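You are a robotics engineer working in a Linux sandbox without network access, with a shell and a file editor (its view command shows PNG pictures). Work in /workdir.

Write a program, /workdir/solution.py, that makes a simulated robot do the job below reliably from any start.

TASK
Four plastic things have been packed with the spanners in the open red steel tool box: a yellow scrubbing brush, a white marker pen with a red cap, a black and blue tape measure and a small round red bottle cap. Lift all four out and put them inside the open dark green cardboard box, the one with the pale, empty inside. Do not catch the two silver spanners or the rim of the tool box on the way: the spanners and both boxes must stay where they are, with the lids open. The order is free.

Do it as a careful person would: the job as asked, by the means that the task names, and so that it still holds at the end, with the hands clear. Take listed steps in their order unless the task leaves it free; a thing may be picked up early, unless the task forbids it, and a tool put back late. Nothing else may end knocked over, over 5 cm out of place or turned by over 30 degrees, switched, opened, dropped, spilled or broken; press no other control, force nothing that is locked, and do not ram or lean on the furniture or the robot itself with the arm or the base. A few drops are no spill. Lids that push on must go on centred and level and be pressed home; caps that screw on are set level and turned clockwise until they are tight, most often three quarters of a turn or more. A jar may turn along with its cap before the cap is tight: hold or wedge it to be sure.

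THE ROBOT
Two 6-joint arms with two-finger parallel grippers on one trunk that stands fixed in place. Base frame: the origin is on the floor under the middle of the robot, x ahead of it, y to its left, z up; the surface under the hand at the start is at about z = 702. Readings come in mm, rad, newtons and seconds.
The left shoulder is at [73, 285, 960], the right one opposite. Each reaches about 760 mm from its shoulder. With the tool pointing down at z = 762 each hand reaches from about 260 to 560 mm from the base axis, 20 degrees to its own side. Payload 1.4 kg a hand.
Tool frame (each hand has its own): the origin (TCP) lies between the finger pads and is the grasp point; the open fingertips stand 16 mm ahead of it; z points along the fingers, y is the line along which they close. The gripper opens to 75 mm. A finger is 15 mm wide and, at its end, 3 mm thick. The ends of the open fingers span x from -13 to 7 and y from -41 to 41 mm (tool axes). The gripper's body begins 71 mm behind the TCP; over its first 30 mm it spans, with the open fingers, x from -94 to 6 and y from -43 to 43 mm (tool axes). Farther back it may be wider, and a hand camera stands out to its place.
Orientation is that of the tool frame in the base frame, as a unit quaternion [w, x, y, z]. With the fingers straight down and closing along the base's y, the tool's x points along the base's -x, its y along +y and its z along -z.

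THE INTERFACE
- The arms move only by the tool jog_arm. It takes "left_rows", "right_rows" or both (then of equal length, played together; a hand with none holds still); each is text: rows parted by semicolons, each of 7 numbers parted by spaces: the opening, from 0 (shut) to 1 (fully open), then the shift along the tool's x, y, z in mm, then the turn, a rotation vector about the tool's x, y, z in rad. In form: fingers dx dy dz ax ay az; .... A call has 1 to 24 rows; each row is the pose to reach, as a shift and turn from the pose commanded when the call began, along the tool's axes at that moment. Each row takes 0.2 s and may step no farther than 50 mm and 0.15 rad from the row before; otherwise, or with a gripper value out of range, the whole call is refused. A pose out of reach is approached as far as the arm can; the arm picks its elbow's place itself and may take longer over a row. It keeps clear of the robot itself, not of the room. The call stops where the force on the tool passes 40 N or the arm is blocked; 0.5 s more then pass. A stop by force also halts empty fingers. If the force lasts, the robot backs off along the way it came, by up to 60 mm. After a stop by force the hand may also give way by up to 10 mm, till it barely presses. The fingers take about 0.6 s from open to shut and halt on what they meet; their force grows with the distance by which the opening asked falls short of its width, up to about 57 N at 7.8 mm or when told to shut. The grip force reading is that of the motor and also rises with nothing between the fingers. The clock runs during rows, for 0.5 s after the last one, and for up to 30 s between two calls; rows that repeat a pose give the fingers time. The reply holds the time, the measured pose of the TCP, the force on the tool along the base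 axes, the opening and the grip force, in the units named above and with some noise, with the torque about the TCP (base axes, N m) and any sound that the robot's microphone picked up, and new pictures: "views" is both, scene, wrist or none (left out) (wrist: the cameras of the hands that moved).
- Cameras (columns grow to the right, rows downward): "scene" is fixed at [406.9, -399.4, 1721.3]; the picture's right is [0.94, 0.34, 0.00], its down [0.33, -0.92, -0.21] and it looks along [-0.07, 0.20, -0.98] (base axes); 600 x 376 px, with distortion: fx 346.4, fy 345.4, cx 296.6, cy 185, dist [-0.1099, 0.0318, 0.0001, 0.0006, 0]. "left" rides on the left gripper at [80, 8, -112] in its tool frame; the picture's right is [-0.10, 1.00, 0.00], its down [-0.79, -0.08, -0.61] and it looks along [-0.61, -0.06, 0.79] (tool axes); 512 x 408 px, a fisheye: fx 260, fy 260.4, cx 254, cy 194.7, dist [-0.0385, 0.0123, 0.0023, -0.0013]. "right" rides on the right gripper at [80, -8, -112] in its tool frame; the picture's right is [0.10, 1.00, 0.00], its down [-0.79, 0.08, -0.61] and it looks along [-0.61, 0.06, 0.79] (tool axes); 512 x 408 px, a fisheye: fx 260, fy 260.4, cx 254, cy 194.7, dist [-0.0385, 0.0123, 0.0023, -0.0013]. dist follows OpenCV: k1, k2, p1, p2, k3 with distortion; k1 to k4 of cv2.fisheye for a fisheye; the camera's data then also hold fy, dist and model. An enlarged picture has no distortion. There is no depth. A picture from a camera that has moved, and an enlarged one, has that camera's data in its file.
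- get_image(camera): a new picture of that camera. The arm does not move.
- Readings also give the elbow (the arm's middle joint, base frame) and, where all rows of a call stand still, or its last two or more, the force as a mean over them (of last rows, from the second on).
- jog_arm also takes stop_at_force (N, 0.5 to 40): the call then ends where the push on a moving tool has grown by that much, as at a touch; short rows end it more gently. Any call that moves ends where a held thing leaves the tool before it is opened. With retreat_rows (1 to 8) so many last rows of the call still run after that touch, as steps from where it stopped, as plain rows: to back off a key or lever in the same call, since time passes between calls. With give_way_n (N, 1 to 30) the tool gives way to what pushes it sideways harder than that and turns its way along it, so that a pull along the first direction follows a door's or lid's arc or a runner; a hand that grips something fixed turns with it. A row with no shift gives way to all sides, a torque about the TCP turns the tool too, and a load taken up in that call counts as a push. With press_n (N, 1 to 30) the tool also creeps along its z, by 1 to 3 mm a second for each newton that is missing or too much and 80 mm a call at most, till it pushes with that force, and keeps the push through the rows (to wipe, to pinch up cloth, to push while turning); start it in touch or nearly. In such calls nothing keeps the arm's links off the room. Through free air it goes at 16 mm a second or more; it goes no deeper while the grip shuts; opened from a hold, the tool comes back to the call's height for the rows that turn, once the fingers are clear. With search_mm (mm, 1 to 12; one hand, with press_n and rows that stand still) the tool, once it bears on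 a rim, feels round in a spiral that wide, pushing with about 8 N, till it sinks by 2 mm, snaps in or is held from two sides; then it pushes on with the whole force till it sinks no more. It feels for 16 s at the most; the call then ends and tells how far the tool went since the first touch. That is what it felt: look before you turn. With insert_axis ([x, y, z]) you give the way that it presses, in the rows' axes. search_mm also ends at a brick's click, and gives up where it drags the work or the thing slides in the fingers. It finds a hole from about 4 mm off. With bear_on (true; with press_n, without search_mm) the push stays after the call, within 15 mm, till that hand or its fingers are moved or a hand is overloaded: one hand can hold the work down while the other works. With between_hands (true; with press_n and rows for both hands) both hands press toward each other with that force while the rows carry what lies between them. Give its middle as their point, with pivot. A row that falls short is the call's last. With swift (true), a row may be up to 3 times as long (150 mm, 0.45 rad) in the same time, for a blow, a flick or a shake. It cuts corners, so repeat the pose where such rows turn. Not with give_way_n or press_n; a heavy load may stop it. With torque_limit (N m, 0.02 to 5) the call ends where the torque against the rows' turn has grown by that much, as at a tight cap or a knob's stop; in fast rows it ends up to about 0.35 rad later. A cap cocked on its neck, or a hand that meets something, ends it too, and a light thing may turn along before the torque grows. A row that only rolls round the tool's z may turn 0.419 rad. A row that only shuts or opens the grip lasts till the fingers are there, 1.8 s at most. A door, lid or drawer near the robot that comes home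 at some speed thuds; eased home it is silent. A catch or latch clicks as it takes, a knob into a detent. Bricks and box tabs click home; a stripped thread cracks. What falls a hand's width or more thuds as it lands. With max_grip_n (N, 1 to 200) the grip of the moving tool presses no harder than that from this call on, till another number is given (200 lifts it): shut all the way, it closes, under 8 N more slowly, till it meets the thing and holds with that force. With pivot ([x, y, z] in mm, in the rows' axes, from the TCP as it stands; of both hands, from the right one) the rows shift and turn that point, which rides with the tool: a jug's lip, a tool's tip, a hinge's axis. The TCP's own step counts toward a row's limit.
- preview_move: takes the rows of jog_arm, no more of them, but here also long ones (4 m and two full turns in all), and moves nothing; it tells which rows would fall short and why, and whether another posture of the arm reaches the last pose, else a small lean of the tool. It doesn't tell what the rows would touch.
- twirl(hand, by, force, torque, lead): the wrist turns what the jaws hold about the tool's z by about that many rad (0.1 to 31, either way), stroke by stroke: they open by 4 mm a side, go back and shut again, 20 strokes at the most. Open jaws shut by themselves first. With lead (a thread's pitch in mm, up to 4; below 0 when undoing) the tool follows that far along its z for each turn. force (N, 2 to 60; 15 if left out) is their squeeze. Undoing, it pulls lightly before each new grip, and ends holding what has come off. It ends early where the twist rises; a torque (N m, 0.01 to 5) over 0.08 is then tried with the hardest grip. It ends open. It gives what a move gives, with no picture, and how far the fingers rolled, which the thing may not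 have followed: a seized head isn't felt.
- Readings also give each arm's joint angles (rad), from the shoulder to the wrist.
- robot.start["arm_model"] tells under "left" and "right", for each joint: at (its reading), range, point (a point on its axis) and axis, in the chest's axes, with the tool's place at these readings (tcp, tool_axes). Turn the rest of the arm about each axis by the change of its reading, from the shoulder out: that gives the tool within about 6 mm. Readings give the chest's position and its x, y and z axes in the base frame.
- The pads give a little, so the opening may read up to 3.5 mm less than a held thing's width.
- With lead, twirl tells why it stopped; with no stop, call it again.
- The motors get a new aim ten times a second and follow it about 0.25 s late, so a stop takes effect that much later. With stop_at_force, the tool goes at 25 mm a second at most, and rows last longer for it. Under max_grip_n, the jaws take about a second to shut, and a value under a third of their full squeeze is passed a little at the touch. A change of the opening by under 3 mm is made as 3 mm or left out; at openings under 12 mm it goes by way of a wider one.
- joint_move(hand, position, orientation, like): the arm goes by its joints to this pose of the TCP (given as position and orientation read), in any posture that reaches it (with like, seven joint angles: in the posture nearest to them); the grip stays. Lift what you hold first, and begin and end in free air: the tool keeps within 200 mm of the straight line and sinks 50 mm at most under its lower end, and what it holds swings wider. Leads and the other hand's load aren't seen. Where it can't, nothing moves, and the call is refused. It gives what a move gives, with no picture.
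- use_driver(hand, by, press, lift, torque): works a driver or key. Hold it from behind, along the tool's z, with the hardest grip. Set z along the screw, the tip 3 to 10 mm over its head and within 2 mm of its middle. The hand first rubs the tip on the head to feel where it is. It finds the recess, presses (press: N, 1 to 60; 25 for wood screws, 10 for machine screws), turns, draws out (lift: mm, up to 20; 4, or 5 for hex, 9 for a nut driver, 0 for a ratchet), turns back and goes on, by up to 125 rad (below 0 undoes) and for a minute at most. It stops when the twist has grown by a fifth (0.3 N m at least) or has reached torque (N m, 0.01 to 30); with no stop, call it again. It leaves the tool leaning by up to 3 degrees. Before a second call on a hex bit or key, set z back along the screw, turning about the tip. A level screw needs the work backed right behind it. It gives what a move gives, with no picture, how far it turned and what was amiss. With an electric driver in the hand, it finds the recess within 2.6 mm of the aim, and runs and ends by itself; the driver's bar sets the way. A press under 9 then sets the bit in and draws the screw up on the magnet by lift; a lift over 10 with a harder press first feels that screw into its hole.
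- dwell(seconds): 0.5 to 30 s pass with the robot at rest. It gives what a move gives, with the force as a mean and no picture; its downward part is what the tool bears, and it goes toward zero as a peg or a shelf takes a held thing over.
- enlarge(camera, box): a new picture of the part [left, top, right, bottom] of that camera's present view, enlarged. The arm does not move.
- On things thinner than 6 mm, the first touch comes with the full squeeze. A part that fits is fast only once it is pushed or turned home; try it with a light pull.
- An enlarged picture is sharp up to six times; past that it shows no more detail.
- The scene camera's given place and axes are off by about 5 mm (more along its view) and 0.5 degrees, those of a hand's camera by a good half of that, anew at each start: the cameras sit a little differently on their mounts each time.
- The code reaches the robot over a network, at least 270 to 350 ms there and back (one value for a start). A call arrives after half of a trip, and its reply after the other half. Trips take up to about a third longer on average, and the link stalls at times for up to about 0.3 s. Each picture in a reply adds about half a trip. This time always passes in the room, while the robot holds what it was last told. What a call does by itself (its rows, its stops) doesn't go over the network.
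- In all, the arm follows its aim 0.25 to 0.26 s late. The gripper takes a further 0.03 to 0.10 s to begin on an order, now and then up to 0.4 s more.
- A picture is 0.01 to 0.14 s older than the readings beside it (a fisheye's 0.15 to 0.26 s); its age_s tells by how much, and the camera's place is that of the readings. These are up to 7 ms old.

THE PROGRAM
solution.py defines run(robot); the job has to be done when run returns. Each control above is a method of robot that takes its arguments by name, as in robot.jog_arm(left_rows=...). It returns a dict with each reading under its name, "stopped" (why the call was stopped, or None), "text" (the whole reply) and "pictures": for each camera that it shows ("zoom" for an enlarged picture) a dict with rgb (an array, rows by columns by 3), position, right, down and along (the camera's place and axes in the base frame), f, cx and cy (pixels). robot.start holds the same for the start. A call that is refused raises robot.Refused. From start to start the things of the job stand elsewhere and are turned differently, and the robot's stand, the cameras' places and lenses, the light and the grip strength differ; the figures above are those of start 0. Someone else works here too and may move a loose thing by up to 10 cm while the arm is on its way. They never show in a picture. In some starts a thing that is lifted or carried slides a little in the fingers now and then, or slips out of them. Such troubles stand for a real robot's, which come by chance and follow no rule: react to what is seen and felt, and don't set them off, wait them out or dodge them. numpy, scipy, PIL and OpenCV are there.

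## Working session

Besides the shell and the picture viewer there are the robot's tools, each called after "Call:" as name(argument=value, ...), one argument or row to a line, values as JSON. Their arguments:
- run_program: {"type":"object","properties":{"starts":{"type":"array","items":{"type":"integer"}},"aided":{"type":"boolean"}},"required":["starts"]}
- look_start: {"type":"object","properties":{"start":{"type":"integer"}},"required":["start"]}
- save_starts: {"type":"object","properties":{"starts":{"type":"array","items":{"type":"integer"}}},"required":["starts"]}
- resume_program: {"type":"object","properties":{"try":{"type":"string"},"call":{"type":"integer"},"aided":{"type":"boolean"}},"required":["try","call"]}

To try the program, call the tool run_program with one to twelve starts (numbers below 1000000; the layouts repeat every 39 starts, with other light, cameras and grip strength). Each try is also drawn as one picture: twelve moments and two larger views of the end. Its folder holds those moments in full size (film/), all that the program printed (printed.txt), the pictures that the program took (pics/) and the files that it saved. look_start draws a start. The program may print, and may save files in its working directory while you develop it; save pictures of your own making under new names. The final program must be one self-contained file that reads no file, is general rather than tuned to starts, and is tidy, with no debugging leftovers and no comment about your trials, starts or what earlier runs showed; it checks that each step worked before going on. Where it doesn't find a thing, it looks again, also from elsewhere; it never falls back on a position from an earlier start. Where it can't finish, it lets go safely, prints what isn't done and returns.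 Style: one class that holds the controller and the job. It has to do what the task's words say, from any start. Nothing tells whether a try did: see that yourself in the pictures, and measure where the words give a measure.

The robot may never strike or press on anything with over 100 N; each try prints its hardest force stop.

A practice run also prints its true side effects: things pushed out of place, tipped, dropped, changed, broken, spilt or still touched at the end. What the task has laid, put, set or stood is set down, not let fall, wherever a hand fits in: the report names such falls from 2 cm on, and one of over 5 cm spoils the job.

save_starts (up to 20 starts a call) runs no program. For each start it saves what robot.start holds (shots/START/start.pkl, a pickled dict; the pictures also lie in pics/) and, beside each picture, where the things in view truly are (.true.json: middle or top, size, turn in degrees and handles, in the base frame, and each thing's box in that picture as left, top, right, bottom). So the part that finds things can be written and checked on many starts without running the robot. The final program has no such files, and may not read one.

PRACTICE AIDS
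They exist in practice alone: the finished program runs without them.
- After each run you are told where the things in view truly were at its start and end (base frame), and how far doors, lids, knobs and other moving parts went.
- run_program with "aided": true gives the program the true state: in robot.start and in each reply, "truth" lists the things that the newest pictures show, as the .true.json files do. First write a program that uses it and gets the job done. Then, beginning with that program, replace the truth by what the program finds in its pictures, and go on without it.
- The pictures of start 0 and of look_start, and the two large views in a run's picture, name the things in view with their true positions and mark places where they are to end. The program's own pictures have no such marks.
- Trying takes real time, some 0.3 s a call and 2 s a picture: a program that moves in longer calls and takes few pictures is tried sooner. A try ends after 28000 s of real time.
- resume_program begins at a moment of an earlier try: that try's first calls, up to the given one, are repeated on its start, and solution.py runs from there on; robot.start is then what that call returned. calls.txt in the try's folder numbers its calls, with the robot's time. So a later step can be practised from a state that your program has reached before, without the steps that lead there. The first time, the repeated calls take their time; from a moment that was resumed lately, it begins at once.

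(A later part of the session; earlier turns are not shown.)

```bash
cd /workdir && cat src/f_act.py; cat dev/t_35680c.py
```

```text
    # ------------------------------------------------------------------------------------- taking and putting

    def holds(self, hand):
        held = self.arms[hand].held
        return held is not None and 0.45 * held.hold.width < self.opening(hand) < held.hold.width + 7

    def over(self, hand, q, room, height=SLIDE + 5):
        """Joint angles straight above these, to come down from: by that height, or as far as there is room."""
        above = joints_for(hand, shift(z=np.linspace(0, height, 10)) @ tool_pose(hand, q))
        gap = room(above).min(1)
        return above[np.cumprod((gap[1:] > min(gap[0] - 2, 8)) & (self.slack(hand, above[1:]) > 0.04)).sum()]

    def reach_for(self, name, hand, tool, path, drop=0):
        """Bring the hand to the tool pose, which is meant for the thing where it is believed to be now.
        drop: from how high it comes straight down at the end, if there is room for that."""
        planned, q = self.things[name], joints_for(hand, tool)
        self.odds.setdefault(name, 1.0)

        def look(picture):
            nonlocal q
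            self.watch_things(hand, picture, name)
            q, room = joints_for(hand, self.things[name] @ inverse(planned) @ tool), self.room_now(hand, name)
            if room(q).min() < 2:
                raise RuntimeError(f'there is no room at the {name}')
            return self.over(hand, q, room, drop)

        path, room = self.approach(hand, path, self.place_of(planned), look, name)
        if name in TWO_FACED:       # if the fingers now meet it too soon, it lies the other way
            self.odds[name] = 1.6 if planned[2, 2] > 0.9 else 1.0
        stretches = [path] if np.abs(path[-1] - q).max() < 0.005 else [path, [path[-1], q]]
        for stretch in stretches:
            self.follow(hand, stretch, room, speed=12)
            self.settle(hand, stretch[-1], 2.2)
        miss = (inverse(tool_pose(hand, q)) @ self.tool(hand))[:3, 3]
        if np.linalg.norm(miss) > 9:
            raise RuntimeError(f'the {hand} hand does not get to the {name}')
        return miss

    def take(self, grasp, path):
        hand, name = grasp.hand, grasp.name
        self.misses.append(grasp.hold)      # until it is seen to hold
        miss = self.reach_for(name, hand, grasp.tool, path, grasp.hold.drop)
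        self.set_grip(hand, 0, max_grip_n=SHAPES[name].force)
        grasp.origin, grasp.carried = self.things.pop(name), shift(-miss[0], 0, -miss[2]) @ grasp.carried
        self.arms[hand].held = grasp
        DEBUG('grip', name, self.opening(hand), miss)
        upright = grasp.origin[2, 2] > 0.9      # a hold bears out the way it lies; a miss speaks against it
        self.odds[name] = 1.0 if self.holds(hand) == upright else 1.2
        if not self.holds(hand):
            self.let_go(hand, grasp.origin)
            del self.things[name]
            raise RuntimeError(f'the {hand} hand did not get hold of the {name}')
        self.misses.pop()

    def check_hold(self, hand):
        if not self.holds(hand):
            raise RuntimeError(f'the {self.arms[hand].held.name} has slipped out of the hand')

    def landing(self, grasp, thing, q):
        """Joint angles near q that bring the load to the pose thing, as upright as there is room for."""
        hand, name, shares = grasp.hand, grasp.name, np.linspace(0, 1, 5)
        tilt = twist_of(inverse(thing) @ tool_pose(hand, q) @ grasp.carried) * [0, 0, 0, 1, 1, 1]
        poses = set_down(name, thing @ np.array([pose_of(tilt * share) for share in shares]), level_of(name, thing))
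        choice = joints_for(hand, poses @ inverse(grasp.carried))
        cost = risk(self.room_with(grasp)(choice)).sum(1) + risk(100 * self.slack(hand, choice), 12)
        DEBUG('landing', tilt[3:] / DEG, cost)
        best = np.argmin(cost + (shares * np.linalg.norm(tilt) / (5 * DEG)) ** 2)
        if abs(tilt[3]) * shares[best] > 22 * DEG or cost[best] > CLASH:
            raise RuntimeError(f'the {name} has twisted too far in the fingers')
        return choice[best]

    def put(self, hand, thing, path, q):
        """Carry what the hand holds along the path, and lower it till it stands at the pose thing, with joints q."""
        held = self.arms[hand].held

        def look(picture):
            nonlocal q
            if held.name in SWINGING:
                q = self.landing(held, thing, q)
            return self.over(hand, q, self.room_with(held))

        path, room = self.approach(hand, path, self.place_of(thing), look)
        DEBUG('straight down', (tool_pose(hand, path[-1]) - tool_pose(hand, q))[2, 3] > 5)
        path, goal = resample([*path, q], 2), tool_pose(hand, q)
        above = max((tool_pose(hand, path)[:, 2, 3] > goal[2, 3] + SLIDE + 3).sum(), 2)
        self.follow(hand, path[:above], room, speed=12)
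        self.settle(hand, path[above - 1], 3.5)
        self.check_hold(hand)
        self.follow(hand, [*path[above - 1:], joints_for(hand, shift(z=-4) @ goal)], speed=7)
        DEBUG('put', held.name, (self.tool(hand) - goal)[:3, 3], self.reading[hand + '_wrist_force'], self.opening(hand))
        self.relieve(hand)
        self.check_hold(hand)
        self.let_go(hand, shift(*(self.tool(hand) - goal)[:2, 3]) @ thing)

    def let_go(self, hand, thing):
        """Open the fingers, with the thing at that pose, and take the hand away."""
        arm = self.arms[hand]
        held, arm.held = arm.held, None
        self.things[held.name] = thing
        self.set_grip(hand, max(held.hold.width, self.opening(hand)) + 12)
        if self.tool(hand)[2, 2] > -0.5:        # a finger lies under the thing, and is drawn out lengthwise
            room = self.room(hand, self.opening(hand), self.surroundings(hand, (held.name,)))
            self.glide(hand, self.tool(hand) @ shift(z=-np.arange(0.0, 50, 2)), room)
            self.things[held.name] = settled(held.name, thing)
        self.park(hand, 'packed' if self.place_of(thing) == 'card' else held.name)

    def choose(self, options, later):
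        return self.leave_room(options, later)[0] if later else options[0]

    def move(self, way, options=(), later=()):
        """Take a thing and set it down elsewhere. Nothing is lifted until there is a clear path for it."""
        for _ in range(4):
            grasp, hand = way.grasp, way.grasp.hand
            DEBUG('move', grasp.name, hand, grasp.cost, way.cost, 'width', grasp.hold.width, 'to', way.thing[:3, 3])
            self.make_ready(hand, grasp.opening)
            empty, laden = self.room_now(hand, grasp.name), self.room_with(grasp)
            path = self.route(hand, self.joints(hand), self.over(hand, grasp.q, empty, grasp.hold.drop), empty)
            carry = self.route(hand, grasp.q, self.over(hand, way.q, laden), laden, loaded=True)
            if path is not None and carry is not None:
                self.take(grasp, path)
                fade = np.clip(1 - np.arange(len(carry)) / 8, 0, 1)[:, None]
                return self.put(hand, way.thing, carry + fade * (self.joints(hand) - carry[0]), way.q)
            options = [other for other in options if other.grasp is not grasp] or options[1:] or [way]
            way = self.choose(options, later)
        raise RuntimeError(f'there is no clear path for the {grasp.name}')

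    def drag(self, way):
        """Press the shut fingertips on the thing's top and slide it to where it is easier to take."""
        hand, name, before = way.hand, way.name, self.things[way.name]
        DEBUG('drag', name, hand, way.cost, way.after, (way.thing - before)[:2, 3], np.arccos(-way.tools[[0, -1], 2, 2]) / DEG)
        self.make_ready(hand, 0)
        above = shift(z=HOVER) @ way.tools
        self.reach_for(name, hand, above[0], self.path_to(hand, joints_for(hand, above[0]), self.room_now(hand, name)))
        offset = shift(*np.outer((self.things[name] - before)[:3, 3], np.linspace(1, 0, len(above))))
        stroke = joints_for(hand, offset @ shift(z=-PRESS - 3 * min(self.shifts[name] - 1, 3)) @ way.tools)
        clear = joints_for(hand, shift(z=HOVER) @ above[-1])
        for path in ([self.joints(hand), stroke[0]], stroke, [stroke[-1], clear]):
            self.follow(hand, path, speed=6)
        self.things[name] = way.thing
        if name in TWO_FACED:
            self.odds[name] = 1.0
        self.park(hand, name)
        del self.things[name]       # the next survey finds where it has really got to

    def make_ready(self, hand, opening):
        self.get_bearings(hand)
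        self.park(other_than(hand))
        self.set_grip(hand, opening, max_grip_n=200 if opening else 10)

    def free_hands(self):
        """After a mishap: set down what a hand still holds. Only the last thing gets a second try at the green box,
        as any other might bar the way there."""
        for hand, arm in self.arms.items():
            if self.holds(hand):
                last, room = self.left_over() == [arm.held.name] and not self.mishaps, self.room_now(hand)
                for way in self.refuges(arm.held, BOXES if last else ['steel']):
                    path = self.route(hand, self.joints(hand), self.over(hand, way.q, room), room, loaded=True)
                    DEBUG('refuge', way.cost, way.thing[:3, 3], way.thing[2, 2], path is not None)
                    if path is not None:
                        self.put(hand, way.thing, path, way.q)
                        break
                else:
                    raise RuntimeError(f'there is no place for the {arm.held.name}')
            arm.held = None

    # ----------------------------------------------------------------------------------------------- the job

    def left_over(self):
        return [name for name in TO_MOVE if name not in self.things or self.place_of(self.things[name]) != 'card']

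    def work_on(self, name, later):
        """One step toward getting this thing into the green box; False if there is none."""
        packed = [other for other in TO_MOVE if other not in self.left_over()]
        options, patient, first = self.options(name, 'card'), self.shifts[name] < 3, None
        if options and later:       # a rough plan for all, to be refined below
            options = self.options(name, 'card', stack=self.leave_room(options, later)[1] > CLASH)
        way = options and self.choose(options, later)
        if not way or patient and way.grasp.cost > AWKWARD:
            first = self.best_shift(name, way.cost + 4 if way else CLASH)
        if not first and not way:
            options = self.options(name, 'card', stack=True)
            way = options and self.choose(options, later)
            if self.needs_righting(name) or not options and not self.options(name, 'card', packed):
                first = self.best_shift(name, CLASH, packed)        # needed whatever else is moved
            if patient and not first:
                first = self.best_repacking(name, packed, min([2 * CLASH] + [other.cost for other in options]))
        if first:
            self.shifts[name] += 1
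            self.drag(first) if hasattr(first, 'tools') else self.move(first)
        elif way:
            self.move(way, options, later)
        return bool(first or way)

    def advance(self):
        """Work on the first thing that allows it; one that has given trouble goes to the back."""
        todo = sorted(self.left_over(), key=lambda name: (self.tries[name] - self.shifts[name]) // 4)
        for name in todo:
            self.tries[name] += 1
            if name in self.things and self.work_on(name, [other for other in todo if other != name]):
                return
        self.misses.clear()
        for name in todo:       # nothing could be done, so the next survey looks for them afresh
            self.things.pop(name, None)

    def take_stock(self):
        self.free_hands()
        self.survey()

    def succeeds(self, step):
        try:
            step()
        except Exception as trouble:
            print('Trouble:', trouble)
            self.upset = True
            DEBUG(traceback.format_exc(-3) if not isinstance(trouble, RuntimeError) else '')
            return False
        return True

    def run(self):
        self.succeeds(self.set_out)
        while self.mishaps < 4:
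            self.mishaps = 0 if self.succeeds(self.take_stock) else self.mishaps + 1
            if not self.mishaps:
                if all(self.tries[name] >= 12 for name in self.left_over()):
                    break
                self.succeeds(self.advance)
        for hand in HANDS:
            self.succeeds(lambda: self.withdraw(hand))
        left = self.left_over()
        print('Not in the green box: ' + ', '.join(left) if left else 'All four things are in the green box.')

    def withdraw(self, hand):
        """Lower what the hand may still hold as far as there is room, let go of it, and park."""
        held = self.arms[hand].held
        if self.holds(hand):
            self.glide(hand, shift(z=-np.arange(0.0, 400, 2)) @ self.tool(hand), self.room_now(hand))
            self.let_go(hand, self.tool(hand) @ held.carried)
        self.park(hand)


def run(robot):
    Job(robot).run()
from nolog import *
run='040_start35680'
J=rebuild(run,35680,'099_zoom','098_zoom',{'left':'008_left'})
for place in ('steel','card'): J.seek(place,J.charts[place].view,J.robot_solids()+J.surroundings(None,TO_FIND)[1:])
for c in J.charts.values(): c.blockers=J.robot_solids()+J.surroundings(None)[1:]
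for n in ('102_left','104_left'):
    h,p=stand(J,run,n,50);print(J.register(h,p,J.charts['steel']))
gs=J.grasps('brush',J.things['brush'],h);R=J.tool(h)[:3,:3]
print('best now',[(round(g.cost,1),round(np.arcsin((inverse(g.carried))[2,1])/DEG)) for g in gs[:5]])
g=min(gs,key=lambda g:np.abs(g.tool[:3,:3]-R).sum())
del J.things['brush']
h,p=stand(J,run,'108_left',16.5)
import copy;J.arms[h].held=copy.copy(g)
pickle.dump({k:getattr(J,k) for k in ('boxes','things','arms','charts')},open('dev/state35680.pkl','wb'))
lib.DEBUG=lambda *a:print(*a)
arm0=copy.deepcopy(J.arms[h])
for k in range(3):
    J.arms[h]=copy.deepcopy(arm0);J.watch_load(h,p);print(J.watch_box(h,p))
v=J.hand_view(h,p);M=BOXES['card'].edges;T=J.boxes['card'];vis=in_sight(v,apply(T,M.mean(0)*[.96,.96,1]),J.blockers(h))
mont([show(v,[apply(T,M[0][vis]),apply(J.tool(h)@J.arms[h].held.carried,corners_of('brush'))],1.3)],'v/a.png',1)
t=time.time()
for w in J.refuges(J.arms[h].held,BOXES): print(round(w.cost,1),J.place_of(w.thing),w.thing[:3,3],round(w.thing[2,2],2),round(np.arccos(-tool_pose(h,w.q)[2,2])/DEG))
print(time.time()-t)
```

```bash
cd /workdir && cat src/b_see.py
```

```text
# ------------------------------------------------------------------------------------------------- pictures

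DAYLIGHT = np.array([0.03, 0, -0.06])       # the tint of bench and floor for which the clues are laid out


def balance_of(picture):
    """Gains that take a camera's colour cast off, told from the greyish surfaces that fill most of its picture."""
    rgb = np.float32(picture['rgb'][::3, ::3]).reshape(-1, 3)
    rgb = rgb[(rgb.min(1) > 30) & (rgb.max(1) < 250)]
    tints, usual = np.log(rgb / rgb[:, 1:2]), np.zeros(3)
    for reach in (0.45, 0.15):
        usual = np.median(np.vstack([usual, tints[np.abs(tints - usual).max(1) < reach]]), axis=0)
    return np.float32(np.exp(DAYLIGHT - usual))


def view_of(picture, balance=1):
    pose = shift(*picture['position'])
    pose[:3, :3] = Rotation.from_matrix(np.transpose([picture[k] for k in ('right', 'down', 'along')])).as_matrix()
    return Record(rgb=np.float32(picture['rgb']) * balance, pose=pose, lens=picture)


def pixels(view, points):
    """Where the points show in the picture; those that the lens can't see come out far off it."""
    x, y, z = np.moveaxis((points - view.pose[:3, 3]) @ view.pose[:3, :3], -1, 0)
    lens, k = view.lens, view.lens.get('dist')
    radius = np.hypot(x, y) + 1e-9
    angle = np.arctan2(radius, z)
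    if lens.get('model') == 'fisheye':
        scale = angle * np.polyval([*k[::-1], 1], angle ** 2) / radius
        u, v = x * scale, y * scale
    else:
        u, v = x / np.maximum(z, 1), y / np.maximum(z, 1)
        if k is not None:
            r2 = u * u + v * v
            scale = np.polyval([k[4], k[1], k[0], 1], r2) + 2 * k[2] * v + 2 * k[3] * u
            u, v = u * scale + k[3] * r2, v * scale + k[2] * r2
    uv = np.stack([lens['cx'] + lens['f'] * u, lens['cy'] + lens.get('fy', lens['f']) * v], -1)
    return np.where(angle[..., None] < 1.03, uv, -99).astype(np.float32)


def framed(view, uv, margin=2):
    return ((uv > margin) & (uv < np.array(view.lens['rgb'].shape[1::-1]) - 1 - margin)).all(-1)


def lookup(image, uv):
    return cv2.remap(image, np.asarray(uv, np.float32), None, cv2.INTER_LINEAR)


def blur(image, sigma):
    return cv2.GaussianBlur(image, (0, 0), sigma)


def hidden(eye, points, solids, margin=0.0):
    """Which of the points lie behind or in a solid, seen from the eye."""
    rays = (points - eye).reshape(-1, 3).T.astype(np.float32)
    result = np.zeros(rays.shape[1], bool)
    for s in solids:
        start, half = apply(s.frame, [eye]).T.astype(np.float32), np.float32(s.half + s.pad + margin)[:, None]
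        if (np.abs(start) < half).all():
            continue
        rate = 1 / (s.frame[:3, :3].astype(np.float32) @ rays + 1e-6)
        a, b = (-half - start) * rate, (half - start) * rate
        result |= np.maximum(np.minimum(a, b).max(0), 0) < np.minimum(np.maximum(a, b).min(0), 1)
    return result.reshape(points.shape[:-1])


def in_sight(view, points, solids):
    return framed(view, pixels(view, points)) & ~hidden(view.pose[:3, 3], points, solids)


def climb(score, guesses, spread, rounds=12, count=96):
    """Random search from the guesses with shrinking steps: the best parameters and their score."""
    guesses = np.atleast_2d(np.array(guesses, float))
    values = score(guesses)
    for i in range(rounds):
        best = np.argsort(-values)[:max(12 - i, 3)]
        trials = guesses[np.resize(best, count)] + RANDOM.normal(size=(count, len(spread))) * spread * 0.75 ** i
        guesses, values = np.vstack([guesses[best], trials]), np.r_[values[best], score(trials)]
    return guesses[values.argmax()], values.max()


def sheet_of(view, frame, half, step, blockers=(), pale=False):
    """The picture as it falls on the plane z = 0 of the frame, and which of it is in plain sight.
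    pale: the ground there is bench or cardboard rather than red paint."""
    x, y = np.meshgrid(np.arange(-half[0], half[0], step), np.arange(-half[1], half[1], step))
    points = apply(frame, np.stack([x, y, 0 * x], -1))
    eye, uv = view.pose[:3, 3], pixels(view, points)
    shrink = step * view.lens['f'] / np.linalg.norm(eye - frame[:3, 3])
    seen = framed(view, uv) & (lookup(view.rgb, uv).max(-1) > 3)
    covered = np.float32(hidden(eye, points[::2, ::2], blockers, 1.5))
    seen &= cv2.resize(covered, x.shape[::-1]) < 0.3
    return Record(rgb=lookup(blur(view.rgb, max(0.4 * shrink, 0.5)), uv), seen=np.float32(seen), points=points,
                  frame=frame, half=np.array(half), step=step, eye=apply(inverse(frame), [eye])[0], clues={},
                  pale=pale, light=np.log(np.percentile(view.rgb[::4, ::4, 0], 90) + 4))


def onto(sheet, poses, points):
    """Where the points of a model fall on the sheet, as columns and rows."""
    p = apply(inverse(sheet.frame) @ poses, points) - sheet.eye
    return (sheet.eye[:2] + p[..., :2] * sheet.eye[2] / np.maximum(-p[..., 2:], 12) + sheet.half) / sheet.step


# ----------------------------------------------------------------------- clues: what each pixel looks like

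def local_mean(sheet, image, reach):
    return blur(image * sheet.seen, reach / sheet.step) / (blur(sheet.seen, reach / sheet.step) + 1e-4)


def clue(sheet, kind):
    """From -1 to 1 for each pixel of the sheet: does it look like this kind of surface? 0 where it is hidden."""
    def usual(image, percent):
        return np.percentile(image[sheet.seen >= sheet.seen.max()][::7], percent)

    if kind not in sheet.clues:
        r, g, b = np.moveaxis(np.log(sheet.rgb + 4), -1, 0)
        if kind == 'ruddy' or kind == 'red' and sheet.pale:
            value = (r - g - 0.27) * 6
        elif kind == 'relief':
            value = (g - local_mean(sheet, g, 2.5 * sheet.step + 2)) * 8
        elif kind == 'crease':
            value = (blur(g, 0.6) - blur(g, 1.6)) * 25
        elif kind == 'plain':
            grain = np.abs(g - local_mean(sheet, g, 1.2 * sheet.step))
            value = np.minimum(1 - local_mean(sheet, np.minimum(grain / (usual(grain, 50) + 1e-4), 3), 4),
                               np.minimum((0.3 - np.abs(r - b)) * 8, (g - usual(g, 50) + 0.8) * 3))
        elif kind == 'yellow':
            value = (g - b - 0.6 * (r - g) - 0.3) * 6
        elif kind == 'white':
            value = np.minimum(np.minimum(0.36 - r + g, 0.4 - g + b) * 6, (g - usual(r, 50) + 0.4) * 5)
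            if sheet.pale:
                warmth = blur(r - b, 1)
                value = np.minimum(value, 15 * (usual(warmth, 40) - warmth) + 3 * (g - local_mean(sheet, g, 15)) - 0.6)
        elif kind == 'dark':
            gloom = usual(r, 70) - r
            if sheet.pale:      # shadows there are warmer than black plastic
                gloom = sheet.light - r - 0.52 - 4 * np.clip(r - b - usual(r - b, 40), -0.07, 0.1)
            grey = 0.38 - r + g + 0.8 * (b - g) + 0.45 * np.clip(gloom - 0.7, 0, 1)
            value = np.maximum(np.minimum(grey * 6, (gloom - 0.35) * 5), (b - r - 0.15) * 5)
        else:       # red plastic is a cooler and brighter red than the paint of the tool box
            tint, pink = 0.6 * (r - g) + b - g, 0.12 * (r - g) + b - g
            glow = np.clip(r - local_mean(sheet, r, 30), -0.3, 0.6)
            value = 18 * (tint - max(usual(tint, 80), 0.2)) - 1.7 + 2.2 * glow + 9 * np.maximum(glow - 0.25, 0)
            highlight = np.minimum(30 * (pink - usual(pink, 75) - 0.045), 10 * glow - 1)
            value = np.minimum(np.maximum(value, highlight), (r - g - 0.27) * 6)
        sheet.clues[kind] = np.float32(np.clip(value, -1, 1)) * sheet.seen
    return sheet.clues[kind]


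# -------------------------------------------------------------------------------- fitting models to a sheet

def paint(shape, spots, corner, size):
    """The model's tones on a canvas. A part with four corners is a face that shows from one side only."""
    canvas = np.zeros((size[1], size[0], len(shape.clues)), np.float32)
    spots, first = np.int32((spots - corner) * 16), 0
    for tone, points in shape.parts:
        spot, first = spots[first:first + len(points)], first + len(points)
        if len(spot) > 4 or cv2.contourArea(spot, True) > 0:
            cv2.fillConvexPoly(canvas, cv2.convexHull(spot), tone, shift=4)
    return canvas


def scorer(sheet, shape):
    """A function that tells for each pose how well the model's tones agree with the clues (in square mm)."""
    clues = np.dstack([clue(sheet, kind) for kind in shape.clues])
    corners, size = np.vstack([points for _, points in shape.parts]), np.array(sheet.seen.shape[::-1])

    def score(poses):
        spots = onto(sheet, poses, corners)
        low, high = np.clip(spots.min(1), 0, size - 1).astype(int), np.clip(spots.max(1) + 2, 1, size).astype(int)
        return sheet.step ** 2 * np.array([np.vdot(paint(shape, s, a, b - a), clues[a[1]:b[1], a[0]:b[0]])
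                                           for s, a, b in zip(spots, low, high)])
    return score


def search(sheet, shape, rest, yaw_step, cell, reach):
    """Poses (x, y, yaw in the sheet's frame) worth trying for the model, which stands at rest in that frame."""
    clues = np.dstack([clue(sheet, kind) for kind in shape.clues])
    corners = np.vstack([points for _, points in shape.parts])
    n, pad = int(cell / sheet.step / 2), int(reach / sheet.step)
    padded = np.pad(clues, ((pad, pad + 2 * n), (pad, pad + 2 * n), (0, 0)))
    found = []
    for row, column in product(*[range(n, size + n - 1, 2 * n) for size in sheet.seen.shape]):
        window = padded[row - n:row + n + 2 * pad, column - n:column + n + 2 * pad]
        if (window > 0).sum() < 10:
            continue
        middle = np.array([column, row])
        for yaw in np.arange(0, 360, yaw_step) * DEG:
            T = sheet.frame @ planar(*(middle * sheet.step - sheet.half), yaw) @ rest
            spots = onto(sheet, T, corners)
            low = np.clip(spots.min(0) - middle, -pad, pad - 2).astype(int) + pad
            high = np.clip(spots.max(0) - middle + 2, 1 - pad, pad).astype(int) + pad
            canvas = paint(shape, spots, middle - pad + low, high - low)
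            part = window[low[1]:high[1] + 2 * n, low[0]:high[0] + 2 * n]
            _, value, _, at = cv2.minMaxLoc(cv2.matchTemplate(part, canvas, cv2.TM_CCORR))
            found.append((value, *((middle - n + at) * sheet.step - sheet.half), yaw))
    return np.array(sorted(found, reverse=True)[:600]).reshape(-1, 4)[:, 1:]


def slide(sheet, shape, T, spread, guesses=((0, 0, 0),), rest=np.eye(4), rounds=10):
    """The best fitting pose that a level shift and turn of T gives, and its score."""
    score = scorer(sheet, shape)
    size = np.abs(np.vstack([points for _, points in shape.parts])[:, :2]).max()
    level = planar(*T[:2, 3], yaw_of(sheet.frame), T[2, 3])

    def poses(p):
        return level @ planar(*p.T) @ inverse(level) @ T @ rest

    best, value = climb(lambda p: score(poses(p)), guesses, spread * np.array([1, 1, 1.3 / size]), rounds, 48)
    return poses(best), value


def face(T, tone, back, x, y):
    """A flat face that looks along the z of T, and its other side."""
    corners = apply(T, [(x[0], y[0], 0), (x[1], y[0], 0), (x[1], y[1], 0), (x[0], y[1], 0)])
    return [(tone, corners)] + ([(back, corners[::-1])] if back else [])


def block(T, low, high):
    return apply(T, grid(*zip(low, high)).T)


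def judge(sheet, shape, T):
    """Which share of the model is in sight, and how well its worst clue and all its clues agree there (-1 to 1)."""
    spots = onto(sheet, T, np.vstack([points for _, points in shape.parts]))
    low = np.clip(spots.min(0), -1000, 1000)
    whole = np.abs(paint(shape, spots, low, np.clip(spots.max(0) - low + 2, 1, 1000).astype(int))).sum((0, 1))
    canvas = paint(shape, spots, 0, sheet.seen.shape[::-1])
    shown = (np.abs(canvas) * sheet.seen[..., None]).sum((0, 1))
    agreed = np.array([np.vdot(canvas[..., i], clue(sheet, kind)) for i, kind in enumerate(shape.clues)])
    return shown.sum() / (whole.sum() + 1), (agreed / (shown + 1)).min(), agreed.sum() / (shown.sum() + 1)


def coarser(sheet, factor, kinds):
    def shrink(a):
        return cv2.resize(a, None, fx=1 / factor, fy=1 / factor, interpolation=cv2.INTER_AREA)
    return Record(**{**vars(sheet), 'step': sheet.step * factor, 'seen': shrink(sheet.seen),
                     'half': sheet.half - sheet.step * (factor - 1) / 2,
                     'clues': {kind: shrink(clue(sheet, kind)) for kind in kinds}})


def best_fit(sheet, name, rest):
    """The pose at which the thing, lying as at rest, fits the sheet best, and its score."""
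    shape, upright = SHAPES[name], name in ROUND and rest[2, 2] > 0.9
    rough = coarser(sheet, max(int(3.5 / sheet.step), 1), shape.clues)
    rest = shift(z=-sheet.frame[2, 3]) @ rest
    guesses = search(rough, shape, rest, 360 if upright else 15, max(sheet.eye[2] / 4, 70), 150)[:40]
    return slide(sheet, shape, slide(sheet, shape, sheet.frame, 3, guesses, rest)[0], 2) if len(guesses) else (None, 0)


def hunt(sheet, name, level, odds):
    """Where the thing lies on that level; None if too little shows. odds: how likely it is to have toppled."""
    shape, found = SHAPES[name], [(0, 0, None)]
    length, *others = np.ptp(corners_of(name), axis=0)
    around = shift(*np.array([[0.5, -0.5, 0, 0], [0, 0, 0.6, -0.6]]) * [[length], [max(others)]])
    for i, rest in enumerate(shape.rests):
        T, value = best_fit(sheet, name, set_down(name, rest, level))
        if value > 0:
            shown, worst, agreed = judge(sheet, shape, T)
            plan = planar(*T[:2, 3], yaw_of(T))
            beside = scorer(sheet, shape)(plan @ around @ inverse(plan) @ T)
            if worst > 0.3 and beside.max() < 0.7 * value:
                found.append((value * (odds * shape.topple if i else 1), i, T if shown * agreed > 0.33 else None))
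    return max(found)[2]


def recheck(view, name, T, blockers, pale):
    """The thing's pose T as the view bears it out or puts it right, and how well they agree (1 if it is hidden)."""
    shape, corners = SHAPES[name], apply(T, corners_of(name))
    middle = (corners.min(0) + corners.max(0)) / 2
    sheet = sheet_of(view, shift(*middle), np.ptp(corners[:, :2], axis=0) / 2 + 60, 1.0, blockers, pale)
    shown, _, before = judge(sheet, shape, T)
    if shown < 0.45 or sheet.eye[2] < 30:
        return T, 1.0
    fitted = slide(sheet, shape, T, 3)[0]
    agreed = judge(sheet, shape, fitted)[2]
    DEBUG('recheck', name, shown, before, agreed, (fitted - T)[:2, 3])
    if agreed > max(before + 0.12, 0.45):
        return fitted, agreed
    return T, -1.0 if agreed > before + 0.3 else max(agreed, before)     # far better, yet poor: it lies farther off


def shell(half, rim, thick, inner, floor, outer):
    """An open box as seen from above: its inner walls, its floor and those outer walls that face the eye."""
    (x, y), (dx, dy) = half, thick
    return (face(shift(z=rim), inner, None, (-x, x), (-y, y))
            + face(shift(z=FLOOR), floor, None, (dx - x, x - dx), (dy - y, y - dy))
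            + [part for i, (a, b) in enumerate(((x, y), (y, x)) * 2) for part in
               face(turn(2, i * np.pi / 2) @ shift(y=-b) @ turn(0, np.pi / 2), outer, None, (-a, a), (BENCH, rim))])


def strip(tone, T, low, high):
    return [(tone, block(T, low, high))]


# ------------------------------------------------------------------------------- matching a view to the map

def matches(old, new, size, reach):
    """Points of the ground on the old sheet, and where the same pattern lies on the new one."""
    def pattern(sheet):
        red = np.log(sheet.rgb[..., 0] + 10)
        return np.clip(local_mean(sheet, red, 0.7 * sheet.step) - local_mean(sheet, red, 4 * sheet.step),
                       -0.15, 0.15) * sheet.seen
    a, b = pattern(old), np.pad(pattern(new), reach)
    usable = cv2.blur(old.seen * new.seen, (2 * size + 1,) * 2, borderType=cv2.BORDER_CONSTANT) > 0.6
    usable[:size] = usable[-size:] = usable[:, :size] = usable[:, -size:] = False
    places, pairs = np.argwhere(usable[::5, ::5]) * 5, []
    for y, x in places[RANDOM.permutation(len(places))[:500]]:
        fit = cv2.matchTemplate(b[y - size:y + size + 2 * reach + 1, x - size:x + size + 2 * reach + 1],
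                                a[y - size:y + size + 1, x - size:x + size + 1], cv2.TM_CCOEFF_NORMED)
        _, top, _, (i, j) = cv2.minMaxLoc(fit)
        if top > 0.5 and 0 < i < 2 * reach and 0 < j < 2 * reach:
            before, after = fit[[j, j - 1], [i - 1, i]], fit[[j, j + 1], [i + 1, i]]
            offset = np.array([i, j]) - reach + 0.5 * (after - before) / (2 * top - after - before + 1e-6)
            pairs.append((old.points[y, x], old.points[y, x] + old.frame[:3, :2] @ offset * old.step))
    return np.array(pairs).reshape(-1, 2, 3).transpose(1, 0, 2)


# ---------------------------------------------------------------------------------------------- fitting edges

def edges(*lines, gap=5.0):
    """Points along the lines, each paired with a point a little farther on."""
    strings = [beads(0, *line, gap=gap)[:, :3] for line in lines]
    return np.stack([np.vstack([s[:-1] for s in strings]), np.vstack([s[1:] for s in strings])])


def oblong(x, y, z):
    return [(-x, -y, z), (x, -y, z), (x, y, z), (-x, y, z), (-x, -y, z)]


def trace(view, model, T, blockers, spread):
    """The pose near T at which the model's edges lie on edges of the picture, and the share that does.
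    spread: how far to look along x, y, z and in turn (as a shift at the model's rim)."""
    model = model[:, in_sight(view, apply(T, model.mean(0) * [0.96, 0.96, 1]), blockers)]
    if model.shape[1] < 12:
        return T, 0.0
    shade = blur(np.log(view.rgb + 12), 0.8)
    gy, gx = np.gradient(shade, axis=(0, 1))
    tensor = np.dstack([(a * b).mean(-1) for a, b in ((gx, gx), (gx, gy), (gy, gy))])
    scale = view.lens['f'] / np.linalg.norm(apply(T, model[0]) - view.pose[:3, 3], axis=1).mean()
    spread = np.array(spread) / [1, 1, 1, np.abs(model[..., :2]).max()]
    x, y = np.moveaxis(np.diff(pixels(view, apply(T, model.swapaxes(0, 1))), axis=1)[:, 0], -1, 0)
    across = np.stack([y * y, -2 * x * y, x * x], -1) / (x * x + y * y + 1e-6)[:, None]

    def poses(p):
        return T @ planar(p[..., 0], p[..., 1], p[..., 3], p[..., 2])

    def strength(p):
        energy = lookup(smooth, pixels(view, apply(poses(p), model.mean(0))))
        crossing = (energy * across).sum(-1)
        lead = np.sqrt(np.maximum(crossing, 0)) - np.sqrt(np.maximum(energy[..., 0] + energy[..., 2] - crossing, 0))
        return lead / (np.abs(lead) + 0.025)

    best = RANDOM.uniform(-1, 1, (400, 4)) * spread
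    for width in (0.25, 0.1):
        smooth = blur(tensor, max(width * spread[0] * scale, 1))
        best = climb(lambda p: strength(p).mean(1), best, spread * 1.5 * width, 10)[0]
    return poses(best), (strength(best[None]) > 0.2).mean()


TAPE_FACE = edges([(-34, -35, 0), (34, -35, 0), (35, -5, 0), (31, 13, 0), (24, 24, 0), (13, 30, 0), (0, 32, 0),
                   (-13, 30, 0), (-24, 23, 0), (-31, 11, 0), (-34, -5, 0), (-34, -35, 0)], gap=4)


def trace_flat_tape(view, T, blockers):
    """On its side the tape measure is nearly round, and only the edges of its upper face tell its heading."""
    top = planar(*(T @ shift(z=35))[:2, 3], yaw_of(T) + np.pi * (T[2, 1] > 0), T[2, 3] + 15)
    fits = [trace(view, TAPE_FACE, top @ turn(2, yaw * DEG), blockers, (7, 7, 0, 14)) for yaw in range(0, 360, 45)]
    return max(fits, key=lambda fit: fit[1])[0] @ shift(0, -35, -15) @ LYING[1]


FINGER_LINES = ([(6, 37.5, 16), (6, 40.3, 16), (6, 43.1, 0), (6, 45.5, -12), (6, 53.2, -30), (6, 61.2, -49.5),
                 (6, 61.2, -62.5), (-40, 61.2, -62.5)], [(-37.9, 37.5, -32), (-25.3, 37.5, -12), (-8.6, 37.5, 12)])
FINGER_EDGES = edges(*[np.array(line) * [1, side, 1] for line in FINGER_LINES for side in (-1, 1)], gap=3)
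GREEN = (-1.5, 0, 0)

# Each box: tones to find it by, edges to fit it by, and how coarse and how wide the search for it is
BOXES = {
    'steel': Record(
        half=STEEL_HALF, solids=steel_solids, clues=('ruddy', 'relief'), coarse=4, reach=520,
        parts=(shell(STEEL_HALF, STEEL_RIM, (2, 2), (1, -1), (1, 0), (1, -1))
               + strip((1, -1), STEEL_LID, (-194, -247, 0), (194, -2, 26))
               + strip((-1, 3), shift(), (-185, 122.5, 777), (185, 125.5, 779))),
        edges=edges(oblong(191.5, 120.5, STEEL_RIM), oblong(190, 119, FLOOR + 1), gap=8),
        frame=block(shift(), (-215, -145, BENCH), (215, 145, STEEL_RIM))),
    'card': Record(
        half=CARD_HALF, solids=card_solids, clues=('relief', 'plain', 'crease'), coarse=2, reach=330,
        parts=(shell(CARD_HALF, CARD_RIM, (4, 1.5), (-0.7, 0.1, 0), (0, 0.2, 0), GREEN)
               + [part for low, high in (((-111, -76), (111, -75)), ((-111, 75), (111, 76)),
                                         ((-111, -76), (-109, 76)), ((109, -76), (111, 76)))
                  for part in strip((-0.7, 0, -2), shift(), (*low, CARD_RIM - 1), (*high, CARD_RIM))]
               + face(CARD_LID @ turn(1, np.pi), (0.7, 0.2, 0), GREEN, (-111, 111), (-153, -1))
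               + face(CARD_LID @ shift(y=-153) @ turn(0, np.pi / 2), GREEN, (0, 0, 0), (-145, 145), (-64, 0))),
        edges=edges(oblong(110.5, 75.5, CARD_RIM), oblong(105.5, 73, FLOOR + 1),
                    apply(CARD_LID, [(-111, 0, -1.5), (-111, -153, -1.5), (111, -153, -1.5), (111, 0, -1.5)])),
        frame=block(shift(), (-150, -115, BENCH), (150, 220, CARD_RIM))),
}


def bench_sheet(scene, blockers, level=CARD_RIM):
    """All of the bench that the arms can reach."""
    return sheet_of(scene, shift(560, -80, level), (460, 690), 3.0, blockers)


def box_guesses(box, *sheets):
    """Poses at which the box may stand, the likeliest first. The first sheet places it unless it shows little."""
    frame, found = sheets[0].frame, []
    rest = shift(z=-frame[2, 3])
    guesses = search(coarser(sheets[0], box.coarse, box.clues), box, rest, 8, 230, box.reach)
    while len(guesses) and len(found) < 24:
        near = np.vstack([guesses[0], guesses[0] + RANDOM.normal(size=(200, 3)) * [16, 16, 3 * DEG]])
        poses, votes = zip(*[slide(sheet, box, frame, 5, near, rest, 8) for sheet in sheets])
        found.append((sum(votes), poses[np.argmax([4 * votes[0], *votes[1:]])]))
        outlines = apply(frame @ planar(*guesses.T) @ rest, box.frame)
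        guesses = guesses[np.linalg.norm(outlines - outlines[0], axis=-1).max(-1) > 70]
    for _, T in sorted(found, key=lambda pair: -pair[0])[:8]:
        yield T
```

```bash
cd /workdir && cat src/c_ctrl.py; sed -n 1,140p src/a_geom.py
```

```text
# -------------------------------------------------------------------------------------------------- the job

FRICTION = np.array([3, 10, 4, 4, 5, 6]) / 1000     # how far each joint trails its aim, in rad
ARM_DOUBT = np.r_[np.array([1.5, 1.2, 1.2, 2.5, 2.5, 3]) * DEG, 10, 10, 4]
NUDGE = 4.0         # gap credited to things in the green box, where a nudge does no harm
SLIDE = 10.0        # how far a carried thing may slide down in the fingers unnoticed
HOVER = 7.0         # height over a thing's top from which the fingertips press down to drag it
PRESS = 11.0        # how far below the top they are then aimed; the soft arm makes a few newtons of it
AWKWARD = 17        # the cost of a grasp beyond which it is worth shifting the thing first
RASH = 26           # the cost beyond which a shift is not worth its risk; each try at the thing adds 2
CLASH = 100         # the cost of planning one thing where it bars the way for another


class Job:
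    """The controller and the job. A step that goes wrong raises RuntimeError, and the job takes stock anew."""

    def __init__(self, robot):
        self.robot, self.reading = robot, robot.start
        self.boxes, self.things, self.berths, self.charts, self.arms = {}, {}, {}, {}, {}
        self.bottles, self.first_scene, self.alarms, self.misses = [], None, [], []
        self.upset, self.mishaps = False, 0     # any trouble since the last survey; failed surveys in a row
        self.tries, self.shifts, self.odds = dict.fromkeys(TO_MOVE, 0), dict.fromkeys(TO_MOVE, 0), {}
        self.balance = {camera: balance_of(picture) for camera, picture in robot.start['pictures'].items()}
        for hand in HANDS:
            mount = inverse(self.read_pose(hand)) @ view_of(robot.start['pictures'][hand]).pose
            self.arms[hand] = Record(
                aim=self.read_joints(hand), sense=np.zeros(6), grip=1.0, mount=mount, drift=0.2,
                fitted=False, error=np.zeros(9), doubt=np.diag(ARM_DOUBT ** 2), seen_at=None, held=None)

    # ------------------------------------------------------------------------------------- where the arms are

    def read_pose(self, hand):
        T = shift(*self.reading[hand + '_position'])
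        T[:3, :3] = Rotation.from_quat(np.roll(self.reading[hand + '_orientation'], -1)).as_matrix()
        return T

    def read_joints(self, hand):
        return joints_for(hand, self.read_pose(hand))

    def tool(self, hand, error=None):
        """The tool's true pose: the readings, put right by six joint offsets and a shift."""
        error = self.arms[hand].error if error is None else error
        return shift(*error[6:]) @ tool_pose(hand, self.read_joints(hand) + error[:6])

    def joints(self, hand):
        return joints_for(hand, self.tool(hand))

    def as_read(self, hand, q):
        """What the readings say at these true joint angles."""
        error = self.arms[hand].error
        return joints_for(hand, shift(*-error[6:]) @ tool_pose(hand, q)) - error[:6]

    def opening(self, hand):
        return self.reading[hand + '_opening']

    # ------------------------------------------------------------------------------------------------ moving

    def jog(self, hand, aims, **options):
        """One call that takes the commanded pose through these joint angles."""
        arm, aims = self.arms[hand], joints_for(hand, tool_pose(hand, aims), least_bend=0.25)
        steps = inverse(tool_pose(hand, arm.aim)) @ tool_pose(hand, aims)
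        rows = '; '.join(' '.join(f'{value:.5f}' for value in (arm.grip, *twist_of(T))) for T in steps)
        self.reading = self.robot.jog_arm(**{hand + '_rows': rows}, **options)
        arm.aim = aims[-1]
        shortfall = [why for key, why in self.reading.items() if 'out of reach' in key]
        if self.reading['stopped'] or shortfall:
            arm.aim, arm.drift = self.read_joints(hand), 1.0
            raise RuntimeError(f'the {hand} arm was stopped: {self.reading["stopped"] or shortfall[0]}')

    def lead(self, hand, q):
        """How far the aim has to lead these joint angles, against friction and the load's weight."""
        arm = self.arms[hand]
        return FRICTION * arm.sense + (SHAPES[arm.held.name].weight * sag(hand, q) if arm.held else 0)

    def rows_along(self, hand, path, room, speed):
        """Readings to pass through, one for each row: short steps where it is tight, and a rest at the end."""
        path = resample(path, 3)
        stride = speed if room is None else np.clip(0.8 * room(path).min(1), 7, speed)[1:]
        path = self.as_read(hand, path)
        tools = tool_pose(hand, path)
        moves = np.array([twist_of(T) for T in inverse(tools[:-1]) @ tools[1:]])
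        sweep = np.max([np.linalg.norm(moves[:, :3], axis=1), np.linalg.norm(moves[:, 3:], axis=1) * 300,
                        np.abs(np.diff(path, axis=0) * LEVER).max(1) / 2], axis=0)
        clock = np.r_[0, np.cumsum(sweep / stride)]
        ticks = np.linspace(0, clock[-1], int(clock[-1]) + 2)
        ticks = np.r_[ticks[1:-1], ticks[-1] - 0.3 * ticks[1], ticks[-1], ticks[-1]]
        return np.stack([np.interp(ticks, clock, column) for column in path.T], 1)

    def follow(self, hand, path, room=None, speed=40.0, look=False):
        """Move along a path of true joint angles. With look, the last reply holds the hand's picture."""
        arm, before = self.arms[hand], self.read_joints(hand)
        rows = self.rows_along(hand, path, room, speed)
        trim = arm.aim - before - self.lead(hand, before)
        parts = np.array_split(rows, (len(rows) + 23) // 24)
        for part in parts:
            aims, travel = [], 0.0
            for q in part:
                step, before = q - before, q
                travel += np.linalg.norm(step * LEVER)
                arm.sense = np.clip(arm.sense + np.where(np.abs(step) * LEVER > 0.25, step / 0.0015, 0), -1, 1)
                trim = trim * np.exp(-np.linalg.norm(step * LEVER) / 40)
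                aims.append(q + self.lead(hand, q) + trim)
            views = {'views': 'wrist'} if look and part is parts[-1] else {}
            self.jog(hand, self.ease_in(hand, np.array(aims)), **views)
            off = (tool_pose(hand, before) - self.read_pose(hand))[:3, 3]
            if np.linalg.norm(off) > 30:
                raise RuntimeError(f'the {hand} arm is {np.linalg.norm(off):.0f} mm off its path')
            if travel > 80:     # after a stop the commanded pose is known only roughly, and is learnt anew
                arm.aim = arm.aim - arm.drift * (before - self.read_joints(hand))
                arm.drift = max(arm.drift / (1 + arm.drift), 0.05)

    def ease_in(self, hand, aims):
        """Shorten any row that would be too long a step from the one before."""
        before = self.arms[hand].aim
        for aim in aims:
            step = twist_of(inverse(tool_pose(hand, before)) @ tool_pose(hand, aim))
            excess = max(np.linalg.norm(step[:3]) / 47, np.linalg.norm(step[3:]) / 0.14, 1)
            aim[:] = before = before + (aim - before) / excess
        return aims

    def settle(self, hand, q, tolerance):
        """Correct what friction and sag have left, until the fingertips are at their goal or meet something."""
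        before = np.inf
        for _ in range(3):
            miss = np.linalg.norm((self.tool(hand) - tool_pose(hand, q))[:3, 3])
            if miss < tolerance or miss > 0.8 * before:
                break
            before = miss
            self.follow(hand, [self.joints(hand), q], speed=8)

    def relieve(self, hand):
        """Stop pressing on whatever is in the way."""
        self.jog(hand, self.ease_in(hand, np.linspace(self.arms[hand].aim, self.read_joints(hand), 4)[1:]))

    def set_grip(self, hand, opening, **options):
        self.arms[hand].grip = float(np.clip(opening / FULL_OPENING, 0, 1))
        self.jog(hand, self.arms[hand].aim[None], **options)

    def go(self, hand, q, target=None, look=False):
        room = self.room_now(hand, target)
        self.follow(hand, self.path_to(hand, q, room), room, look=look)

    def glide(self, hand, tools, room):
        """Take the tool slowly through these poses, as far as there is room."""
        path = joints_for(hand, tools)
        gap = room(path).min(1)
        free = np.cumprod((gap > min(gap[0] - 2, 6)) & (self.slack(hand, path) > 0)).sum()
        self.follow(hand, path[:max(free, 2)], speed=10)

    def approach(self, hand, path, place, look, target=None):
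        """Follow the path into a place, with stops from which the hand's camera can tell where the hand is.
        At each, look(picture) gives the goal anew. The last stretch is left to the caller."""
        located, room = False, self.room_now(hand, target)
        for distance in (170, 90, 35):
            path = resample(path, 3)
            steps = np.linalg.norm(np.diff(tool_pose(hand, path)[:, :3, 3], axis=0), axis=1)
            stop, tight = np.searchsorted(np.cumsum(steps), steps.sum() - np.array([distance, 90])) + 1
            if distance > 90 and (stop == 1 or room(path[stop:tight + 1]).min() > 18):
                continue
            stop = next((i for i in range(stop, 5 * located, -3) if self.has_sight(hand, path[i], place)), None)
            if stop is None:
                continue
            self.follow(hand, path[:stop + 1], room, look=True)
            picture, path = self.reading['pictures'][hand], path[stop:]
            if self.arms[hand].held:
                self.watch_load(hand, picture)
            if self.locate(hand, picture, place):
                located, goal = True, look(picture)
                room = self.room_now(hand, target)
                path = self.bend(hand, path, goal, room)
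            elif not located:
                raise RuntimeError(f'the {hand} hand does not see what it should in front of it')
        return path, room

    def park(self, hand, target=None):
        if np.abs(self.read_joints(hand) - PARKED).max() > 0.25:
            self.go(hand, PARKED, target)
"""Move the four plastic things from the red tool box into the green cardboard box.

The scene camera maps the bench. Each hand picture is matched against that map, which tells where the hand
truly is. Grasps, places and paths are chosen for the room they leave round the arm, and each step is checked.
Units are mm and rad; poses are 4 x 4 matrices in the base frame.
"""
from itertools import chain, product
from types import SimpleNamespace as Record

import cv2
import numpy as np
from scipy.spatial import ConvexHull
from scipy.spatial.transform import Rotation

cv2.ipp.setUseIPP(False)        # OpenCV's own template matching is far quicker on small pictures

DEG = np.pi / 180
BENCH, FLOOR = 702.0, 705.0     # heights of the bench and of the floor of either box
RANDOM = np.random.default_rng(0)


# ---------------------------------------------------------------------------------------------------- poses

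def turn(axis, angle):
    angle = np.asarray(angle, float)
    i, j = (axis + 1) % 3, (axis + 2) % 3
    T = np.zeros(angle.shape + (4, 4))
    T[..., axis, axis] = T[..., 3, 3] = 1
    T[..., i, i] = T[..., j, j] = np.cos(angle)
    T[..., j, i] = np.sin(angle)
    T[..., i, j] = -T[..., j, i]
    return T


def shift(x=0.0, y=0.0, z=0.0):
    T = np.zeros(np.broadcast(x, y, z).shape + (4, 4)) + np.eye(4)
    T[..., 0, 3], T[..., 1, 3], T[..., 2, 3] = x, y, z
    return T


def planar(x, y, yaw, z=0.0):
    return shift(x, y, z) @ turn(2, yaw)


def inverse(T):
    return np.linalg.inv(T)


def apply(T, points):
    return np.asarray(points)[..., :3] @ T[..., :3, :3].swapaxes(-1, -2) + T[..., None, :3, 3]


def twist_of(T):
    return np.r_[T[:3, 3], Rotation.from_matrix(T[:3, :3]).as_rotvec()]


def pose_of(twist):
    T = shift(*twist[:3])
    T[:3, :3] = cv2.Rodrigues(np.array(twist[3:], float))[0]
    return T


def yaw_of(T):
    return np.arctan2(T[..., 1, 0], T[..., 0, 0])


def shift_between(A, B):
    return np.linalg.norm((A - B)[:3, 3])


def grid(*axes):
    return np.array(list(product(*axes)), float).T


# ------------------------------------------------------------------------------------------------- the arms

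HANDS = ('right', 'left')
SIDE = {'right': 1, 'left': -1}
LIMITS = np.array([[-2.4, 2.4], [-1.3, 2.0], [0.5, 3.0], [-1.53, 1.53], [0.4, 2.74], [-2.05, 2.05]])
LEVER = np.array([450.0, 450.0, 350.0, 250.0, 200.0, 130.0])    # how far the hand sweeps per rad of each joint
STIFFNESS = np.array([80.0, 80.0, 80.0, 10.0, 10.0, 10.0])      # N m per rad
STRAIGHT = np.arctan2(60, 245)      # the elbow's angle at full stretch; past it the arm would fold the other way
PARKED = np.array([-1.2, -0.35, 1.75, 1.35, np.pi / 2, 0.0])
DOWN = turn(1, np.pi)
FLANGE = turn(1, np.pi / 2) @ shift(44, 0, 166.3)
FULL_OPENING = 75.0


def other_than(hand):
    return HANDS[hand == 'right']


def link_poses(hand, q):
    """Poses of upper arm, forearm, the two wrist links and the tool."""
    s, q = SIDE[hand], np.moveaxis(np.asarray(q, float), -1, 0)
    upper = shift(60, -300 * s, 960) @ turn(2, s * q[0]) @ shift(20) @ turn(1, q[1])
    fore = upper @ shift(z=264) @ turn(1, q[2] - np.pi / 2)
    wrist = fore @ shift(245, 0, 60) @ turn(1, q[3])
    knuckle = wrist @ shift(74) @ turn(2, s * (np.pi / 2 - q[4]))
    return upper, fore, wrist, knuckle, knuckle @ turn(0, s * q[5]) @ FLANGE


def tool_pose(hand, q):
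    return link_poses(hand, q)[-1]


def joints_for(hand, T, least_bend=0.0):
    """Elbow-up joint angles for tool poses; a pose beyond reach is approached until the elbow has the least bend."""
    s = SIDE[hand]
    W = shift(-60, 300 * s, -960) @ T @ inverse(FLANGE)
    azimuth = np.arctan2(W[..., 1, 3], W[..., 0, 3])
    W = turn(2, -azimuth) @ W
    pitch = np.arctan2(-W[..., 2, 0], W[..., 0, 0])
    out, up = W[..., 0, 3] - 20 - 74 * np.cos(pitch), W[..., 2, 3] + 74 * np.sin(pitch)
    a, b = 264.0, np.hypot(245, 60)
    bend = np.arccos(np.clip((out ** 2 + up ** 2 - a * a - b * b) / (2 * a * b), -1, np.cos(least_bend)))
    shoulder = np.arctan2(out, up) - np.arctan2(b * np.sin(bend), a + b * np.cos(bend))
    elbow = bend + STRAIGHT
    return np.stack([s * azimuth, shoulder, elbow, pitch - shoulder - elbow + np.pi / 2,
                     np.pi / 2 - s * np.arcsin(np.clip(W[..., 1, 0], -1, 1)),
                     s * np.arctan2(-W[..., 1, 2], W[..., 1, 1])], -1)


def sag(hand, q):
    """How far one newton that hangs at the tool pulls each joint off its aim."""
    heights = tool_pose(hand, q + np.vstack([np.zeros(6), 1e-3 * np.eye(6)]))[:, 2, 3]
    return (heights[1:] - heights[0]) / STIFFNESS


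def resample(path, step):
    """The same path through joint space, in even steps."""
    path = np.asarray(path, float)
    length = np.r_[0, np.cumsum(np.linalg.norm(np.diff(path, axis=0) * LEVER, axis=1))]
    at = np.linspace(0, length[-1], int(length[-1] / step) + 2)
    return np.stack([np.interp(at, length, column) for column in path.T], 1)


def beads(radius, *corners, gap=12.0):
    """Balls (x, y, z, radius) strung along a line through the corners."""
    corners = np.array(corners, float)
```

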